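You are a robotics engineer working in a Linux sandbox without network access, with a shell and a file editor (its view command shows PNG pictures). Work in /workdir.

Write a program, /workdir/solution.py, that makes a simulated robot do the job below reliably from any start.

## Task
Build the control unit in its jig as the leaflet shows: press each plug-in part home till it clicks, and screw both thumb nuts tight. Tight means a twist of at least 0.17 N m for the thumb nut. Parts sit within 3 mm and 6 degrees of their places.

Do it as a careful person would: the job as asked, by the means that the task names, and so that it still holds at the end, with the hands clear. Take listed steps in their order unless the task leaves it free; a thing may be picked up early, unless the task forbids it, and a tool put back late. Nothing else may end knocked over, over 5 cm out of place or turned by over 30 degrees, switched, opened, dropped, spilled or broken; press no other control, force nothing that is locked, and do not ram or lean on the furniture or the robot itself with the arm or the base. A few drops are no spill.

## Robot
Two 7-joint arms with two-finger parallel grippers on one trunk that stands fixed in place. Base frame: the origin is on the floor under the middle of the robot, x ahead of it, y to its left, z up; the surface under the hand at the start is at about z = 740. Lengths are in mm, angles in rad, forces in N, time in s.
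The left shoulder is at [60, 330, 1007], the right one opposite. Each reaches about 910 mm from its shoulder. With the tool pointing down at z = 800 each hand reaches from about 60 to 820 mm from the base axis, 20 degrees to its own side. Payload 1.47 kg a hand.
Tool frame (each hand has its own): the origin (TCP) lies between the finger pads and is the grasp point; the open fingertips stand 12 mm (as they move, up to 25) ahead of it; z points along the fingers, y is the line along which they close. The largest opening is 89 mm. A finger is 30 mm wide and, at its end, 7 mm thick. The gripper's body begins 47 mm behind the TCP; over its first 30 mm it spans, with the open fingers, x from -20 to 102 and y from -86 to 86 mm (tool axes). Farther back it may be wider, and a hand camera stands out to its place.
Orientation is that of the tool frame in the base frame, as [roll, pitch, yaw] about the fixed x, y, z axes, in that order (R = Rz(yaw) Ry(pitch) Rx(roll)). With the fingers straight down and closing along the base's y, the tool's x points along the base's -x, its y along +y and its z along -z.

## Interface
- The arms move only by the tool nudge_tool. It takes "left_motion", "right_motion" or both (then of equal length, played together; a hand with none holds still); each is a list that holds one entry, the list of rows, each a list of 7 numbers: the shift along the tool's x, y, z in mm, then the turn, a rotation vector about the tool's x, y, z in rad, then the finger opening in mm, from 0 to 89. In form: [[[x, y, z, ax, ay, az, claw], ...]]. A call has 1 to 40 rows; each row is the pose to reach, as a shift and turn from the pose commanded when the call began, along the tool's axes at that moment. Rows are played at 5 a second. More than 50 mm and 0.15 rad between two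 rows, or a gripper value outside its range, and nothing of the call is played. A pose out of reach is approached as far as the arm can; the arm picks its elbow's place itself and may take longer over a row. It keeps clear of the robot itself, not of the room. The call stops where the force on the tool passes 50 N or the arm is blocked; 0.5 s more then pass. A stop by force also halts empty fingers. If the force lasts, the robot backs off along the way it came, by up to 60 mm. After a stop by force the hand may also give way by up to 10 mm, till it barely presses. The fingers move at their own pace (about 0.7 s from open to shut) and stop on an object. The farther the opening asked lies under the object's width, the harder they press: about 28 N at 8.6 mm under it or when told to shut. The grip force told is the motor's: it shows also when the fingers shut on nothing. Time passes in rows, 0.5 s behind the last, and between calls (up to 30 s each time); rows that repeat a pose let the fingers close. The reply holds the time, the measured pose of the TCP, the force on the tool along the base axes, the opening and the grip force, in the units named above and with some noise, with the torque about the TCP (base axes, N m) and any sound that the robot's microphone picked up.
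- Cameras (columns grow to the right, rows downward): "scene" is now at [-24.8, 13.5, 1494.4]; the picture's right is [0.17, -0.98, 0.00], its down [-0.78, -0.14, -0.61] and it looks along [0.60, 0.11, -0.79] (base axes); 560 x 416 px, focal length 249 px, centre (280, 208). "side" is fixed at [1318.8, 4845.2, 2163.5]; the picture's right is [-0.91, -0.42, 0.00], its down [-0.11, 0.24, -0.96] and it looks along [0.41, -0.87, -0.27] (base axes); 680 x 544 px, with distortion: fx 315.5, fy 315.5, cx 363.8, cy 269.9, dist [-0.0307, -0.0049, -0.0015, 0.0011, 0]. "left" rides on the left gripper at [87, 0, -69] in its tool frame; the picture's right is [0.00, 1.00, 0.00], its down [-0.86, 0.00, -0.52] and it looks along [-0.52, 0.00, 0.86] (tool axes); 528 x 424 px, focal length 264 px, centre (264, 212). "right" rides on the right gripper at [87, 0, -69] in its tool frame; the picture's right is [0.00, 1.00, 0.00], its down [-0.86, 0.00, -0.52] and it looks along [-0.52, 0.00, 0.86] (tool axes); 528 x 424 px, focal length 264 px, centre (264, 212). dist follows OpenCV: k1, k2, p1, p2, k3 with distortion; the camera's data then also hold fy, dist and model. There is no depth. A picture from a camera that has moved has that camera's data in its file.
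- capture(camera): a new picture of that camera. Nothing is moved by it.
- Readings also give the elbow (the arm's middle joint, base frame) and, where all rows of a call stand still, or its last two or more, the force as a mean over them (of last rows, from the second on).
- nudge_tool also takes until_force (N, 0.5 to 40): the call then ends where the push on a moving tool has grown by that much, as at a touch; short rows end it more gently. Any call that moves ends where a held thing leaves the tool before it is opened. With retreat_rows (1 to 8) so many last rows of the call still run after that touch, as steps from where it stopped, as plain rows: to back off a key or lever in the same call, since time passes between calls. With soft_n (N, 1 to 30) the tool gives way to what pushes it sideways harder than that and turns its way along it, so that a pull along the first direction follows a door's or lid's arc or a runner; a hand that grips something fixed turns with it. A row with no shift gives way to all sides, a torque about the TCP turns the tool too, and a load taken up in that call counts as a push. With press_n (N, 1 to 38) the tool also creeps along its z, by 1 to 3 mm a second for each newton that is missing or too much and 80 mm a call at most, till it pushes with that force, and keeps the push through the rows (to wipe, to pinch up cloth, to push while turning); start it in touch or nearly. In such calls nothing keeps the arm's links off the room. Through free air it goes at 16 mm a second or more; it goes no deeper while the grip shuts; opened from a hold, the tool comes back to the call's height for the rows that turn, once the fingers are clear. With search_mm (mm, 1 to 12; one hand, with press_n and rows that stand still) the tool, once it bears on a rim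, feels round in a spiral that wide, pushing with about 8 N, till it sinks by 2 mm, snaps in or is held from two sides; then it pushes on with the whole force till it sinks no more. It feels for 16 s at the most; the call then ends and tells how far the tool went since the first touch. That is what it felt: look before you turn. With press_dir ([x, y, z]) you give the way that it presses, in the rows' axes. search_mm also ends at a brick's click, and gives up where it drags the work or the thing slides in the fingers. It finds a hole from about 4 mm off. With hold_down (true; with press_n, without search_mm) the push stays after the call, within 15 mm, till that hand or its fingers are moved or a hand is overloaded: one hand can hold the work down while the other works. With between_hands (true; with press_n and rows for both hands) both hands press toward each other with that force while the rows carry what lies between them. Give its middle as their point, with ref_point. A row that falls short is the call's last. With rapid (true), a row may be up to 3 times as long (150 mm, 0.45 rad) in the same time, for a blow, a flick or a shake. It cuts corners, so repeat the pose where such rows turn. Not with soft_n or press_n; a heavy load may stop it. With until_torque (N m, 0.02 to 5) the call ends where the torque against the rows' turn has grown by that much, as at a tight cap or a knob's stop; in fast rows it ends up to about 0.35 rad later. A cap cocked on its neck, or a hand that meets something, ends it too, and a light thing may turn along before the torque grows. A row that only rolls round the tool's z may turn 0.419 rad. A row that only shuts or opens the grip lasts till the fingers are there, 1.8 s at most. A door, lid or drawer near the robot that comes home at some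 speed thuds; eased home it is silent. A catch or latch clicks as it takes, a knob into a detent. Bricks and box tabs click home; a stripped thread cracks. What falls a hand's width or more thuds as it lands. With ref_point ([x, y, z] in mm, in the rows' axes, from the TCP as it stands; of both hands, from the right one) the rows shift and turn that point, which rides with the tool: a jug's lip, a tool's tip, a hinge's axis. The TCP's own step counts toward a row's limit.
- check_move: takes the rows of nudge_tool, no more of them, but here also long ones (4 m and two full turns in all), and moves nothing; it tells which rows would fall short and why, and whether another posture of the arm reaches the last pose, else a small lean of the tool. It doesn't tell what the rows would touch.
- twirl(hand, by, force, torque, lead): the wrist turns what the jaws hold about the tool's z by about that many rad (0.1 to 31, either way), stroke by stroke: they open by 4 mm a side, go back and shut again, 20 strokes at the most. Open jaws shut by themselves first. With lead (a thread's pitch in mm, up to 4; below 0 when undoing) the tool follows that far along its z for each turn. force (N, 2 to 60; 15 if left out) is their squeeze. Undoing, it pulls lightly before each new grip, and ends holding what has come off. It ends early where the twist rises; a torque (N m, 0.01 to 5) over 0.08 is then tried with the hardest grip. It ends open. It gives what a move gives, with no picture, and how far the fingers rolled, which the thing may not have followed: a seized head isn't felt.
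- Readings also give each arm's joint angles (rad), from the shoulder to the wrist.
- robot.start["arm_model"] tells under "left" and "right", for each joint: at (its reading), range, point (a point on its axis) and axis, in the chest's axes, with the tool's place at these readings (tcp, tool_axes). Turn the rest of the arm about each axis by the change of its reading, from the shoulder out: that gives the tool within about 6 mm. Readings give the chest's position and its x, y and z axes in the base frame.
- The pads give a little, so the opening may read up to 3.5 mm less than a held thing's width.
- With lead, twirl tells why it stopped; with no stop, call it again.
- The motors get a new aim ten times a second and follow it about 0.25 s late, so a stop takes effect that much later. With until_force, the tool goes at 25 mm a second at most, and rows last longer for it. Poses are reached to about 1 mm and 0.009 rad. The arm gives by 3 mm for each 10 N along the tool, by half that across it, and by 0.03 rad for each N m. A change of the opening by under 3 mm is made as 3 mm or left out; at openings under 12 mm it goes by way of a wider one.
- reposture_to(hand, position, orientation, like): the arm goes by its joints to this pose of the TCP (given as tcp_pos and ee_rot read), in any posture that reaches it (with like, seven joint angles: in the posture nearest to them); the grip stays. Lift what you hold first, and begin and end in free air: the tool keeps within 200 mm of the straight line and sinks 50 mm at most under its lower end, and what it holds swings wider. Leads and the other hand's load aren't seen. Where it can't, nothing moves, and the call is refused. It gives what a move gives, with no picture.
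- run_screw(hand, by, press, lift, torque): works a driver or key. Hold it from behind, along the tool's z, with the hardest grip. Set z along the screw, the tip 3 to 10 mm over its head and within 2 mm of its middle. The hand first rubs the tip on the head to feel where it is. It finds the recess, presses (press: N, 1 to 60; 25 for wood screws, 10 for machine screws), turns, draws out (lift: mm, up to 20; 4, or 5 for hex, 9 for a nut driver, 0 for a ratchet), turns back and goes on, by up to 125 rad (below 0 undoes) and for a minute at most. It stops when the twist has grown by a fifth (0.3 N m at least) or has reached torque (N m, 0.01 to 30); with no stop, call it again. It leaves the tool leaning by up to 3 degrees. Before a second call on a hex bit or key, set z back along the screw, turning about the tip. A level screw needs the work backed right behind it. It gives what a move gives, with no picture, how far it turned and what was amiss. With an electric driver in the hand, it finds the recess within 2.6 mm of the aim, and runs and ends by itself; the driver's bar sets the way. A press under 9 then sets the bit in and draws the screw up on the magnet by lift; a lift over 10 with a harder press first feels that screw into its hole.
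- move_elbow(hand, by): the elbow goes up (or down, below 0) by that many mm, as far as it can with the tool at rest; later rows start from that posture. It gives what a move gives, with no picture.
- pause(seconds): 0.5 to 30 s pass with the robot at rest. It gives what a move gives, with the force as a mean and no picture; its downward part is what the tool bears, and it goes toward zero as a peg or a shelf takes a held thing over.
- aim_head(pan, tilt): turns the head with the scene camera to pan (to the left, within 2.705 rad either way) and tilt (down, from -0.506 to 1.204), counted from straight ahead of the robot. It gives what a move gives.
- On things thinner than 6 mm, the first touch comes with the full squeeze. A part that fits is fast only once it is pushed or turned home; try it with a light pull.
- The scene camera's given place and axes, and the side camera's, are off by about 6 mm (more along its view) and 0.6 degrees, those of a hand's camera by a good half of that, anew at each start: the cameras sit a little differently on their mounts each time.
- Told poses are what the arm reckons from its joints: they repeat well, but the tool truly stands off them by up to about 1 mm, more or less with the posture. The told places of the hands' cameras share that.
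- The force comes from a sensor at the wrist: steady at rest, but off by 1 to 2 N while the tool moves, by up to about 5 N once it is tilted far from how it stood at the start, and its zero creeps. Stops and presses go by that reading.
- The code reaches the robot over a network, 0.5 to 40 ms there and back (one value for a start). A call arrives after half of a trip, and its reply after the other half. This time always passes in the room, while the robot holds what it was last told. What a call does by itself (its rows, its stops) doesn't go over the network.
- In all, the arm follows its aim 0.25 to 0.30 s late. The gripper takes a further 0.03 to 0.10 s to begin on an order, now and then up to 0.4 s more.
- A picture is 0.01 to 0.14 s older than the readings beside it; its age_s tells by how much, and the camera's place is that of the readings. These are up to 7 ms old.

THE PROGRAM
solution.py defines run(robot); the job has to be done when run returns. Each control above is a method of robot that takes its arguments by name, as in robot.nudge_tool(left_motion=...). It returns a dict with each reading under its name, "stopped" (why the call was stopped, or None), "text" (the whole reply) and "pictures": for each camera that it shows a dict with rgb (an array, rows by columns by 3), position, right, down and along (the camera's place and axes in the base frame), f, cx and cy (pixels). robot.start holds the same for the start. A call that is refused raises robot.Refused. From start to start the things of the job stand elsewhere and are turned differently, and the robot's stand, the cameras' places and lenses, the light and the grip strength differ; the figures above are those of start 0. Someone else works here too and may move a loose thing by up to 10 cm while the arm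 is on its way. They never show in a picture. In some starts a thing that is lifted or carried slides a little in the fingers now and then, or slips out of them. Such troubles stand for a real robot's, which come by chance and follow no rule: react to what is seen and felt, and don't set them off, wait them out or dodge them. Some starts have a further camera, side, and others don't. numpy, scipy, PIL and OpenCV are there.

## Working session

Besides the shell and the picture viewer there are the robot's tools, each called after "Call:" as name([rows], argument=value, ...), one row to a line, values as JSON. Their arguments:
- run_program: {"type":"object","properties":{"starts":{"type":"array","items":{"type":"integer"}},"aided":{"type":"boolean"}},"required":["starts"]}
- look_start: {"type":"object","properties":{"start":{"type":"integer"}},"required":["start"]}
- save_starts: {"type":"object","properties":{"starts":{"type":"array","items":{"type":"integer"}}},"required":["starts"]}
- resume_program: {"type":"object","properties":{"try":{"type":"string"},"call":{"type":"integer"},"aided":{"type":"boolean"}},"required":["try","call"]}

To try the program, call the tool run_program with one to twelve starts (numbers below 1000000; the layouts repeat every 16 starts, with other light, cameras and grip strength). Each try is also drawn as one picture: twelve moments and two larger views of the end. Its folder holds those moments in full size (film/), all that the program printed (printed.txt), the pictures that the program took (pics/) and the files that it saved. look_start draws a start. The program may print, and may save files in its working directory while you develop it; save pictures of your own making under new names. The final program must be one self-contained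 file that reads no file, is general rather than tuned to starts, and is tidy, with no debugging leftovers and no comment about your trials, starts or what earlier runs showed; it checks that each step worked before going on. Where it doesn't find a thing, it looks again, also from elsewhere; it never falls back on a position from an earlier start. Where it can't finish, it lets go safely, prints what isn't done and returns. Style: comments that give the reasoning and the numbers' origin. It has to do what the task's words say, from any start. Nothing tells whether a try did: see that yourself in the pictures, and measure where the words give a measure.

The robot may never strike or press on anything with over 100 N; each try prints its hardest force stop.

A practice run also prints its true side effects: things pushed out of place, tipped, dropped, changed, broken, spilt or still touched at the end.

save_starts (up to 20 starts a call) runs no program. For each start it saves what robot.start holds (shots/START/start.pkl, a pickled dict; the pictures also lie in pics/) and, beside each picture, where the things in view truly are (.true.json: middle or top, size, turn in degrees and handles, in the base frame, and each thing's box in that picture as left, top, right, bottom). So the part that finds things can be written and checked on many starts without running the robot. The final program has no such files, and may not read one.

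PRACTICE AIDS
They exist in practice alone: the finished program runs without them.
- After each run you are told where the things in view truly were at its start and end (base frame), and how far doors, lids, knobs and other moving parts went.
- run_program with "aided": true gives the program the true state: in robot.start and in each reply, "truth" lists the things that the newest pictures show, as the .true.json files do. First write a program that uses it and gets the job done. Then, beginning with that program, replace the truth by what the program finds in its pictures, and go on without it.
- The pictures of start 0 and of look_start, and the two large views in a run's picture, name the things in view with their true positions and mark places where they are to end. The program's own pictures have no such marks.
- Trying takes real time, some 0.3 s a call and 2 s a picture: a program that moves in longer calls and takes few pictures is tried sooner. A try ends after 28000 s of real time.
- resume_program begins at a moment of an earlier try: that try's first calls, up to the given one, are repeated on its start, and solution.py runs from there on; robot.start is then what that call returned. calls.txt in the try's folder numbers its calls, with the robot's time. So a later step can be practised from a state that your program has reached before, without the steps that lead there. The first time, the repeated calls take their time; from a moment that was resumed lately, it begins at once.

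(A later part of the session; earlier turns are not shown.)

```bash
cd /workdir && wc -l src/*.py
```

```text
    10 src/00_head.py
   170 src/10_geom.py
   184 src/20_models.py
   219 src/30_vision.py
   346 src/35_find.py
   181 src/40_bench.py
   366 src/50_arm.py
   119 src/60_grasp.py
   550 src/70_job.py
  2145 total
```

```bash
cd /workdir && cat src/70_job.py
```

```text
# ---------------------------------------------------------------------------
# The job.
# ---------------------------------------------------------------------------
class Step:
    """A part's place on the jig or the board, and how far it slides to get there."""

    def __init__(self, kind, base, xy, height, travel):
        self.kind, self.base, self.place, self.travel = kind, base, pose([*xy, height]), travel
        self.laid = kind not in PLUGS + [NUT]
        # The height under which it has found its way in. A nut or a link slides a good way
        # freely, the other plugs meet their contacts at once, and the nest's rim is 3 mm high.
        self.entry = 2.4 if self.laid else travel - {NUT: 2, LINK: 3}.get(kind, 0.5)


# Viewpoints change from one look to the next, so that glare or a blind spot doesn't recur.
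SHIFTS = (0, -30, 30, -15, 15)                    # of a scan of the mat
ASKEW = (0.5, -0.5, 0.8, -0.3, 0.3, -0.8)         # rad, of two close views from a part's axis
NUT_TORQUE = 0.25                                 # N m: well over the 0.17 that is asked
NUT_PITCH = 0.8                                   # an M5 thread
BOARD_TOP, COVER_TOP = POST_TOP + 2.2, CASE_RIM + 41.2
STEPS = (
    [Step(COPPER, JIG, (0, 0), CASE_FLOOR + 8, 3),
     Step(POWER_BOARD, JIG, (0, 0), POST_TOP, STUD_TOP - POST_TOP),
     Step(MODULE, BOARD, MODULE_SOCKET, 37.1, 6.8)]
    + [Step(CAPACITOR, BOARD, xy, 34.2, 8) for xy in CAPACITOR_SOCKETS]
    + [Step(RELAYS[index == 1], BOARD, xy, 38.2, 9.7) for index, xy in enumerate(RELAY_SOCKETS)]
    + [Step(kind, BOARD, xy, 22.5, 6.6) for kind, xy in zip(FUSES, FUSE_SOCKETS)]
    + [Step(LINK, BOARD, xy, 25, 9) for xy in LINK_SOCKETS]
    + [Step(SPACER, JIG, xy, BOARD_TOP + 42, STUD_TOP - BOARD_TOP) for xy in STUDS]
    + [Step(UNIT_COVER, JIG, (0, 0), CASE_RIM, 11)]
    + [Step(NUT, JIG, xy, COVER_TOP + 14, STUD_TOP - COVER_TOP) for xy in STUDS])


def squared(kind, grip):
    """The pose in the tool frame that a part takes as the pads shut on it."""
    middle, R = at(grip, kind.top - Z * kind.body[2] / 2), grip[:3, :3]
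    across = max(np.r_[R.T, -R.T], key=lambda axis: axis[1])
    if kind.round and abs(R[1, 2]) < 0.7:
        across = unit(Y - R[1, 2] * R[:, 2])
    return pose(-middle[1] * Y) @ about(middle, align(across, Y)) @ grip


def must_tip(kind, T):
    """Whether a part stands so that neither hand could get at its top."""
    upright = abs(T[2, 2]) if kind.two_way else T[2, 2]
    return upright < (0.7 if kind in (NUT, COPPER) else -0.7)      # those two are too flat to hand over


def laid_down(kind, tool, grip, tipped):
    """The pose at the origin in which to let go of a part that the tool holds: flat, after a
    quarter turn if it is to be tipped, and as low as the fingers allow."""
    if abs(grip[2, :3]).max() > 0.98:             # held square: the hand can point straight down
        tool = pose(R=down(0))
    if tipped:
        tool = min((tool @ spin(side * np.pi / 2 * Y) for side in SIDES), key=lambda T: T[2, 2])
    T, width = settled(kind, tool @ grip, 0), kind.width(grip)
    lowest = at(T @ inv(grip), sweep(width, width + 14).points)[:, 2].min()
    return pose(-at(T, kind.shape.middle) * [1, 1, 0] + max(-lowest, 0) * Z) @ T


def can_tip(grasp):
    """To tip a part by a quarter turn, the hand has to lean about half of that the other
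    way first, so that it ends clear of the table."""
    grip = squared(grasp.kind, grasp.grip)
    tool = pose(1 * Z) @ laid_down(grasp.kind, grasp.tool, grip, True) @ inv(grip)
    width, bare = grasp.kind.width(grip), Room(np.zeros((0, 3)), 0)
    better = not must_tip(grasp.kind, tool @ grip) or (tool @ grip - grasp.T)[2, 2] > 0.5
    return better and tool[2, 2] < -0.45 and hand_fits(bare, tool, width, width + 14)


class Job:
    def __init__(self, robot):
        self.bench, readings = Bench(), dict(robot.start)
        self.left, self.right = (Arm(robot, name, readings, self.bench) for name in ("left", "right"))
        self.left.other, self.right.other = self.right, self.left
        self.arms = self.left, self.right
        self.done = 0                             # how many of the steps
        self.stores = []                          # where the large parts lay: there is room for them
        self.shifts, self.askew = itertools.cycle(SHIFTS), itertools.cycle(ASKEW)
        self.tried, self.awkward = [], []         # in this step: grasps made, parts out of reach

    # -- Looking -------------------------------------------------------------

    def scan(self, arm, shift):
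        """Overlapping views of this arm's part of the mat."""
        rows = (560, 330, 110) if arm is self.left else (-60, -280)
        return [arm.look_down((x + shift, y + shift), 290) for row, y in enumerate(rows)
                for x in (400, 565, 730)[::1 - 2 * (row % 2)]]

    def survey(self):
        """Calibrate both cameras and find everything on the mat."""
        bench, shift = self.bench, next(self.shifts)
        views = {arm: arm.calibrate(self.scan(arm, shift)) for arm in (self.right, self.left)}
        bench.find_mat(views[self.left] + views[self.right])
        eye = np.array([640.0 + shift, 150, 1150])
        R = down(heading(eye - self.left.chain.shoulder), 0.8)
        self.left.go(pose(eye - R @ CAMERA[:3, 3], R))
        far = [view for own in views.values() for view in own if view.T[0, 3] > 650]
        bench.settle(LEAFLET, find_leaflet(far + [self.left.look()], Plan(*BEHIND_WORK, 6), bench.table))
        for shape in (JIG, TRAY, BOARD, COVER):
            bench.seek(shape, views[self.right if shape is TRAY else self.left], MAT_AREA)
        if len(bench.large) < 5:
            raise Trouble("the jig, the tray, the board, the cover or the leaflet wasn't found")
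        for arm, shape in ((self.left, JIG), (self.right, TRAY)):
            bench.large[shape], views[arm] = arm.square_up(shape, bench.large[shape], views[arm])
        bench.take_stock(list(views.values()), Plan(*WORK_AREA, 2))
        self.stores = [bench.large[shape][:3, 3] for shape in (BOARD, COVER)]

    def search_mat(self):
        """Look over all of the mat again."""
        shift = next(self.shifts)
        views = [self.scan(arm, shift) for arm in self.arms]
        self.bench.seek(TRAY, views[1], MAT_AREA)
        for step in STEPS[self.done:]:
            if step.kind.large:
                self.bench.seek(step.kind.shape, views[0], MAT_AREA)
        self.bench.take_stock(views, Plan(*WORK_AREA, 2))

    def examine(self, part):
        """Look closely at where a part is thought to be, from over both its ends, with the
        hand that is likely to take it. Returns the part as it is seen there, or None."""
        bench, xy, along = self.bench, part.middle[:2], part.T[:3, 2]
        choice = self.direct_grasp(part.kind, part.T, bench.room())
        arm = choice[0] if choice else min(self.arms, key=lambda arm: norm(part.middle - arm.chain.shoulder))
        if abs(along[2]) > 0.7:
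            along = np.cross(Z, part.middle - arm.chain.shoulder)
        along = unit(along @ turn(next(self.askew) * Z) * [1, 1, 0])[:2]
        views = [arm.look_down(xy + side * 75 * along, 190) for side in SIDES]
        bench.follow_tray(xy, views)
        for reach in (30, 110):                   # someone may have moved it by 10 cm
            bench.take_stock([views], Plan(xy - reach - 40, xy + reach + 40, 2))
            for again in bench.known(part.kind):
                if norm(again.middle[:2] - xy) < reach:
                    return again if reach == 30 else None
        return None

    def off_place(self, T):
        """A pose as seen from the place of the present step."""
        step = STEPS[self.done]
        return inv(self.bench.large[step.base] @ step.place) @ T

    def in_place(self, T):
        """Whether a part stands squarely in this step's place, though it may not be home."""
        step, off = STEPS[self.done], self.off_place(T)
        square = 1 if step.kind.round else off[0, 0] if step.kind.large else abs(off[0, 0])
        return norm(off[:2, 3]) < 4.5 and off[2, 3] < step.travel - 1 and min(off[2, 2], square) > 0.995

    def locate(self, kind):
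        for _ in range(6):
            if not self.bench.known(kind):
                self.search_mat()
            # Of like parts, one that lies in the place comes first, one that has given trouble last.
            for part in sorted(self.bench.known(kind), key=lambda part: (
                    norm(self.off_place(part.T)[:2, 3]) > 30, self.troubles(part.middle)))[:1]:
                part = self.examine(part)
                if part:
                    return part
        raise Trouble(f"no {kind.name} was found")

    def locate_large(self, kind):
        bench, arm, shape = self.bench, self.left, kind.shape
        for _ in range(3):
            place = bench.large[shape][:3, 3]
            across = unit(np.cross(Z, place - arm.chain.shoulder))
            views = [arm.look_down(place + side * 70 * across, 270) for side in SIDES]
            if not bench.seek(shape, views, (place - 260, place + 260)):
                self.search_mat()
            elif norm(bench.large[shape][:3, 3] - place) < 40:
                return Part(kind, bench.large[shape])
        raise Trouble(f"the {kind.name} wasn't found")

    # -- Getting a part into the left hand -------------------------------------

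    def seat(self, step, grip, room):
        """Of the part's like poses in its place, the one that leaves the hand most room.
        Returns how it is turned, and the opening at which to let go."""
        kind = step.kind
        width = kind.width(grip)
        yaws = np.radians([0] if kind.large else range(0, 360, 30 if kind.round else 180))
        place = self.bench.large[step.base] @ step.place
        outward = place[:3, 3] - self.left.chain.shoulder
        tools = sorted(((place @ spin(yaw * Z) @ inv(grip), yaw) for yaw in yaws),
                       key=lambda option: -option[0][:3, 0] @ outward)
        for margin, play, (tool, yaw) in itertools.product((3.5, 2, 0.4), (4, 2), tools):
            if (hand_fits(room, tool, width, min(width + 2 * play, 89), margin) and self.left.reaches(tool)
                    and self.left.reaches(pose((step.travel + 50) * Z) @ tool)):
                return spin(yaw * Z), np.clip(width + 2 * min(play, 3), 13, 89)
        return None

    def troubles(self, place):
        """How often a part at this place has defied the hands."""
        grasps = sum(norm(tool[:2, 3] - place[:2]) < 35 for tool in self.tried)
        return grasps // 2 + sum(norm(other - place) < 20 for other in self.awkward)

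    def fresh(self, grasp):
        """A grasp that has failed twice isn't tried again."""
        return sum(np.less(apart(grasp.tool, tool), (12, 0.2)).all() for tool in self.tried) < 2

    def direct_grasp(self, kind, T, room):
        """An arm and a grasp that lead to the part's place without setting it down."""
        grasp = plan_grasp(self.left, kind, T, TOP, room, lambda grasp:
                           self.fresh(grasp) and self.seat(STEPS[self.done], grasp.grip, room))
        if grasp:
            return self.left, grasp
        grasp = not kind.large and plan_grasp(self.right, kind, T, SIDE, room, self.fresh)
        return (self.right, grasp) if grasp else None

    def moving_grasp(self, kind, T, room):
        """An arm and a grasp to move the part with."""
        def suits(grasp):
            return self.fresh(grasp) and (not must_tip(kind, T) or can_tip(grasp))

        # The hand that is to take it next can surely set it down within its own reach.
        handicaps = (0, 2.5) if kind in (NUT, COPPER) or abs(T[2, 2]) > 0.7 else (1, 0)
        for accept in (suits, self.fresh):        # where it can't be tipped, it is only moved
            grasps = [plan_grasp(arm, kind, T, ANY, room, accept) for arm in self.arms]
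            if any(grasps):
                best = np.argmin(np.add([grasp.cost if grasp else np.inf for grasp in grasps], handicaps))
                return self.arms[best], grasps[best]
        return None

    def close_in(self, arm, grasp):
        """See once more where the part is, then take it."""
        kind, giver = grasp.kind, arm.other if arm.other.load else None
        overlap = tip(grasp.width) - at(grasp.grip, kind.shape.points)[:, 2].min()
        views = arm.approach(grasp.tool @ pose(-min(overlap + 7, 30) * Z), grasp.opening, not giver)
        views = [view.behind(giver.bodies() if giver else []).moved(inv(grasp.tool)) for view in views]
        # Turning a standing cylinder changes nothing, so noise mustn't turn the hand.
        turning = 1e-4 if kind.round and abs(grasp.grip[2, 2]) > 0.7 else 0.05
        seen = Sighting(kind, grasp.grip, views, (3, 3, 3, 0.003, 0.003, turning), (8, 5, 3, 2, 1.5))
        seen = Sighting(kind, seen.T, views[1:], NO_SLACK, (1.5,))
        moved = seen.middle - at(grasp.grip, kind.shape.middle)
        note("take", kind.name, arm.name, "cost", grasp.cost, "rating", seen.rating, "moved", moved, rotvec(seen.T @ inv(grasp.grip)), show=(views, [(kind.shape, seen.T)]))
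        if not seen.present or norm(moved) > 6:
            raise Trouble(f"the {kind.name} is no longer where it was")
        truly = oriented(kind, seen.T, views)
        if truly is not seen.T:
            if giver:
                giver.grip = giver.grip @ inv(seen.T) @ truly
            raise Trouble(f"the {kind.name} is another way round than it seemed")
        T = grasp.tool @ seen.T
        tool = T @ inv(grasp.grip)
        if norm(moved[:2]) > 1.5:
            arm.line(tool @ pose((inv(tool) @ arm.goal)[2, 3] * Z))
        # Heights are seen to 2 mm only, so beside a thin part the fingers feel for the floor.
        extra = 3 if grasp.use != TOP and kind.body.min() < 13 else 0
        short = arm.feel(tool @ pose(extra * Z), 4 if extra else 6, 4 + extra)
        note("felt", short, extra, at(arm.tool, sweep(grasp.width, grasp.opening).points)[:, 2].min() - 740)
        if short > 1.5 + extra:
            raise Trouble(f"the fingers met something on their way to the {kind.name}")
        growth = tip(grasp.width) - tip(grasp.opening)
        if short and growth > 1:                  # they reach farther as they shut
            arm.back_off(growth)
        if not arm.take(kind, T):
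            self.bench.empty_places.append(at(T, kind.shape.middle))
            raise Trouble(f"the {arm.name} hand didn't get the {kind.name}")
        note("grip", at(arm.grip, kind.top) - at(grasp.grip, kind.top), arm.gap)

    def pick(self, arm, part, grasp):
        """Take a part and lift it. One that sits in its place already, maybe in its contacts
        or on its thread, gets a few tries at being driven home from there."""
        self.tried.append(grasp.tool)
        self.close_in(arm, grasp)
        self.bench.forget(part)
        if grasp.use == TOP and self.in_place(arm.tool @ arm.grip) and self.troubles(part.middle) < 2:
            return
        start = arm.goal
        stuck = arm.feel(pose(20 * Z) @ start, 15, 0)
        arm.check_load()
        if stuck:
            arm.line(start, speed=20)
            arm.release(grasp.opening)
            self.bench.remember(part)
            raise Trouble(f"the {part.kind.name} doesn't come free")

    def resting_place(self, arm, tipped):
        """A free place to set the arm's load down, if possible one with a direct grasp."""
        kind, room, width = arm.load, self.bench.room(), arm.load.width(arm.grip)
        T = laid_down(kind, arm.tool, arm.grip, tipped)
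        shoulders = np.array([arm.chain.shoulder, self.arms[int(abs(T[2, 2]) < 0.7)].chain.shoulder])
        places = self.stores if kind.large else self.bench.free_places()
        tried, fallback = [], None
        for place in sorted(places, key=lambda place: abs(norm(shoulders - place) - EASY_REACH).max()):
            if len(tried) < 14 and all(norm(place - other) > 20 for other in tried):
                tried.append(place)
                # Best with its top toward the right shoulder: that hand's wrist then stays unturned.
                first = heading(shoulders[1] - place) - heading(T[:3, 2] - 0.01 * (T @ inv(arm.grip))[:3, 0])
                for yaw in first + np.radians(sorted(range(-150, 180, 30), key=abs)):
                    rest = pose(place, turn(yaw * Z)) @ T
                    tool = pose(1 * Z) @ rest @ inv(arm.grip)
                    if (hand_fits(room, tool, width, width + 14) and arm.reaches(tool)
                            and arm.reaches(pose(30 * Z) @ tool)
                            and room.clearance(kind.shape, pose(2 * Z) @ rest, 2) > 1):
                        fallback = rest if fallback is None else fallback
                        choice = self.direct_grasp(kind, settled(kind, rest, place[2]), room)
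                        if choice and choice[1].opening - choice[1].width > 13:
                            return rest
        if fallback is None and not tipped:
            raise Trouble(f"there is no room to set the {kind.name} down")
        return self.resting_place(arm, False) if fallback is None else fallback

    def set_down(self, arm):
        kind, rest = arm.load, self.resting_place(arm, must_tip(arm.load, arm.tool @ arm.grip))
        note("set down", kind.name, rest[:3, 3])
        tool = rest @ inv(arm.grip)
        arm.go(pose(20 * Z) @ tool)
        arm.feel(pose(-1.5 * Z) @ tool, 3, 6)
        part = Part(kind, arm.tool @ arm.grip)
        arm.release(arm.gap + 14)
        self.bench.remember(part)
        arm.back_off(35)

    def hand_over(self):
        """The hands meet at a right angle over the tray, each leaning by half of it."""
        giver, taker, kind = self.right, self.left, self.right.load
        meeting = self.bench.large[TRAY][:3, 3] + 120 * Z
        giver.go(pose(meeting, frame(-Y - Z, Y - Z)) @ pose(-giver.grip[:3, 3]))
        T = giver.tool @ giver.grip
        R = frame(X, -T[:3, 2])
        width = kind.width(squared(kind, inv(pose(R=R)) @ T))
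        tool = pose(T[:3, 3], R) @ pose((kind.bite - tip(width)) * Z)
        taker.go(tool @ pose([-50, 0, -110]), width + 14, alone=False)
        self.close_in(taker, Grasp(kind, T, TOP, tool, width, 7, 0))
        giver.release(giver.gap + 14)
        giver.back_off(80, 120)
        taker.check_load()

    def fetch(self, kind):
        for _ in range(4):
            part = self.locate_large(kind) if kind.large else self.locate(kind)
            room = self.bench.room()
            choice = self.direct_grasp(kind, part.T, room) or self.moving_grasp(kind, part.T, room)
            if not choice:
                self.awkward.append(part.middle)
                raise Trouble(f"no hand can get at the {kind.name}")
            arm, grasp = choice
            self.pick(arm, part, grasp)
            if grasp.use == SIDE:
                self.hand_over()
            if grasp.use != ANY:
                return
            self.set_down(arm)
        raise Trouble(f"the {kind.name} doesn't come to lie well")

    # -- Fitting ---------------------------------------------------------------

    def refit(self, shape, views, reaches=(6, 4, 2, 1.5)):
        """The pose of the jig, or of the board, which has some play on the studs."""
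        arm, bench = self.left, self.bench
        hiding = bench.fitted + [(other, bench.large[other]) for other in (BOARD, COVER)
                                 if other is not shape and other in bench.large]
        views = [view.behind(hiding + ([(arm.load.shape, view.T @ inv(arm.mount) @ arm.grip)]
                                       if arm.load else [])) for view in views]
        slack = (0.3, 0.3, 0.3, 1e-4, 1e-4, 1e-3) if shape is JIG else (1, 1, 0.3, 3e-4, 3e-4, 0.02)
        fit = Fit(shape, bench.large[shape], views, slack, reaches, 4, True)
        note("refit", fit.support, (fit.T - bench.large[shape])[:3, 3], rotvec(fit.T @ inv(bench.large[shape])))
        if fit.support > 0.15:
            bench.large[shape] = fit.T
        return bench.large[shape]

    def line_up(self, step):
        """Hold the part over its place and see both together, so that what is amiss with
        the arm's own pose drops out. Returns the part's pose on its base, and the opening."""
        arm, bench = self.left, self.bench
        seat = self.seat(step, arm.grip @ pose(-2 * Z), bench.room())
        if not seat:
            self.set_down(arm)
            raise Trouble("it can't be fitted as it is held")
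        place, hover = step.place @ seat[0], step.travel + (25 if step.kind.large else 12)
        views = arm.approach(pose(hover * Z) @ bench.large[step.base] @ place @ inv(arm.grip))
        arm.check_load()
        arm.regard(views)
        self.refit(step.base, views)
        note("base", show=(views[1:], [(step.kind.shape, arm.tool @ arm.grip), (step.base, bench.large[step.base])]))
        return place, seat[1]

    def lower(self, step, home):
        """Let the held part down as far as it goes freely, feeling for the way in if need be."""
        arm, kind = self.left, step.kind
        tool = home @ inv(arm.grip)
        arm.line(pose((step.travel + 4) * Z) @ tool, speed=40)
        if not arm.feel(pose((step.travel - 4) * Z) @ tool, 5, 8) and step.travel > 4:
            arm.feel(pose(-1 * Z) @ tool, 8)
        note("lowered", arm.tool[:3, 3] - tool[:3, 3])
        arm.check_load()
        if self.height(home) > step.entry:
            arm.search(2 if kind in PLUGS else 3)
            if step.laid:
                arm.feel(pose(-(self.height(home) + 1) * Z) @ arm.goal, 8)
            note("searched", (self.left.tool @ self.left.grip - home)[:3, 3])
            if self.height(home) > step.entry:
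                raise Trouble("it doesn't find its way in")
        if kind in PLUGS and kind is not LINK and not arm.clicked and self.height(home) < 1:
            if kind is CAPACITOR:                 # it goes in freely when it is upside down
                arm.grip = reversed_ends(kind, arm.grip)
            raise Trouble("no contact took it")

    def height(self, home):
        """How far the held part is above its place."""
        return (self.left.tool @ self.left.grip - home)[2, 3]

    def let_go(self, opening):
        arm = self.left
        arm.release(opening)
        arm.line(pose(25 * Z) @ arm.goal, pose(25 * Z) @ arm.goal, speed=70)

    def touch_top(self, step, home):
        """Set the shut fingertips on the part; returns how far it stands above its place."""
        arm = self.left
        touch = pose(home[:3, 3] + tip(0) * Z, arm.goal)
        arm.line(pose((step.travel + 5) * Z) @ touch, speed=40, claw=0)
        return arm.feel(pose(-3 * Z) @ touch, 5, 12) - 3

    def plug_in(self, step, home, opening):
        """Press a part till it clicks. The grip holds to 25 N or more; a part that slides in
        it is pressed home with the fingertips. It isn't pulled back out of its
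        contacts: the board, which lies loose, would come along."""
        arm = self.left
        if not arm.clicked:
            arm.press()
        note("pressed", self.height(home), arm.clicked)
        self.let_go(opening)
        if not arm.clicked:
            if self.touch_top(step, home) > -2:
                arm.press()
            self.let_go(opening)
        return arm.clicked

    def lay_in(self, step, home, opening):
        """Let go of a part and see that it stays. The nest holds to 1 mm, the studs to 2,
        and the picture may err by 2 more."""
        self.let_go(opening)
        views = [self.left.look(HAND_SHADE)]
        seen = Sighting(step.kind, home, views, (2, 2, 0.02, 1e-4, 1e-4, 0.05), (9, 6, 4, 2, 1.5), True)
        note("after", step.kind.name, seen.rating, (seen.T - home)[:3, 3], show=(views, [(step.kind.shape, home)]))
        return seen.present and apart(seen.T, home)[0] < (3 if step.kind is COPPER else 4.5)

    def twirl(self, tool, by):
        """Turn the nut from this pose of the tool. Returns whether the torque was met at once."""
        arm = self.left
        arm.line(pose(3 * Z) @ tool, tool, tool, speed=20)
        reply = arm.call("twirl", hand=arm.name, by=by, force=20, lead=np.copysign(NUT_PITCH, by),
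                         torque=NUT_TORQUE * (1 if by > 0 else 1.5))
        arm.aim = arm.told
        note("twirled", (arm.tool - tool)[:3, 3], reply["fingers rolled"], reply["stopped"], reply.get("heard"))
        return "torque" in str(reply["stopped"]) and abs(reply["fingers rolled"]) < 1.5

    def screw_on(self, step, home, opening):
        """A nut slips 3 mm onto its stud and then takes about six turns. It is tight once
        a fresh grip, too, meets the torque at once, and it is felt to be down on the cover."""
        arm = self.left
        arm.release(opening + 5)
        # The wrist turns about the stud, with the fingertips 6 mm over the cover.
        tool = pose(home[:3, 3] + (tip(opening) + 6 - NUT.height) * Z, frame(arm.goal[:3, 0], -Z))
        for _ in range(6):
            tight = self.twirl(tool, 31)
            if tight or arm.gap < NUT.body[0] - 4:
                break
        self.let_go(opening + 7)
        height = self.touch_top(step, home)
        note("nut height", height)
        self.let_go(opening + 7)
        if tight and height > 2.8:                # cocked at the thread's start, 4.6 mm up
            arm.line(pose(25 * Z) @ tool)
            self.twirl(tool, -6)
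            self.let_go(opening + 7)
        return tight and abs(height) <= 2.8

    def fit(self, step):
        """Put the held part in its place, and make sure that it is home."""
        arm, kind, bench = self.left, step.kind, self.bench
        arm.clicked, held = False, arm.tool @ arm.grip
        if self.in_place(held):
            place, opening = step.place, np.clip(arm.gap + 6, 13, 89)
        else:
            place, opening = self.line_up(step)
            self.lower(step, bench.large[step.base] @ place)
        home = bench.large[step.base] @ place
        finish = self.lay_in if step.laid else self.screw_on if kind is NUT else self.plug_in
        if not finish(step, home, opening):
            bench.remember(Part(kind, home))
            raise Trouble("it isn't home")
        if kind.large:
            bench.large[kind.shape] = home
        else:
            bench.fitted.append((kind.shape, home))

    # -- Carrying on after trouble ---------------------------------------------

    def recover(self, keep):
        """Draw the hands back, and set down what they hold unless it is to be kept."""
        for arm in self.arms:
            if arm.load and arm.empty:
                T = arm.tool @ arm.grip
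                floor = self.bench.floors(T[:2, 3]).max()
                self.bench.remember(Part(arm.load, settled(arm.load, T, floor), SURE_RATING))
                arm.load = None
            if apart(arm.tool, arm.other.tool)[0] < 110 or not arm.clear([arm.tool], 12):
                arm.feel(arm.goal @ pose(-60 * Z), 20, 0)
        for arm in self.arms:
            if arm.load and not (keep and arm is self.left and arm.grip[2, 2] < -0.6):
                self.set_down(arm)

    def do(self, step):
        self.tried, self.awkward = [], []
        for attempt in range(14):
            try:
                if attempt:
                    self.recover(keep=attempt % 3 > 0)
                if not self.left.load:
                    self.fetch(step.kind)
                return self.fit(step)
            except Trouble as trouble:
                print(f"{step.kind.name}: {trouble}")
        raise Trouble(f"the {step.kind.name} couldn't be fitted")

    def work(self):
        for _ in SHIFTS:
            try:
                self.survey()
                break
            except Trouble as trouble:
                print(f"survey: {trouble}")
        else:
            raise Trouble("the things of the job weren't found")
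        # The leaflet's steps are numbered, so one that fails ends the job.
        for step in STEPS:
            self.do(step)
            self.done += 1

    def stand_clear(self):
        """Set down whatever is still held and take both hands away."""
        for action in (lambda: self.recover(keep=False), self.left.park, self.right.park):
            try:
                action()
            except Trouble as trouble:
                print(f"standing clear: {trouble}")


def run(robot):
    job = Job(robot)
    try:
        job.work()
        print("The control unit is built.")
    except Exception as trouble:                  # whatever it is, the hands must end safe
        print(f"Stopped: {trouble}.")
        print("Not fitted:", ", ".join(step.kind.name for step in STEPS[job.done:]))
    job.stand_clear()
```

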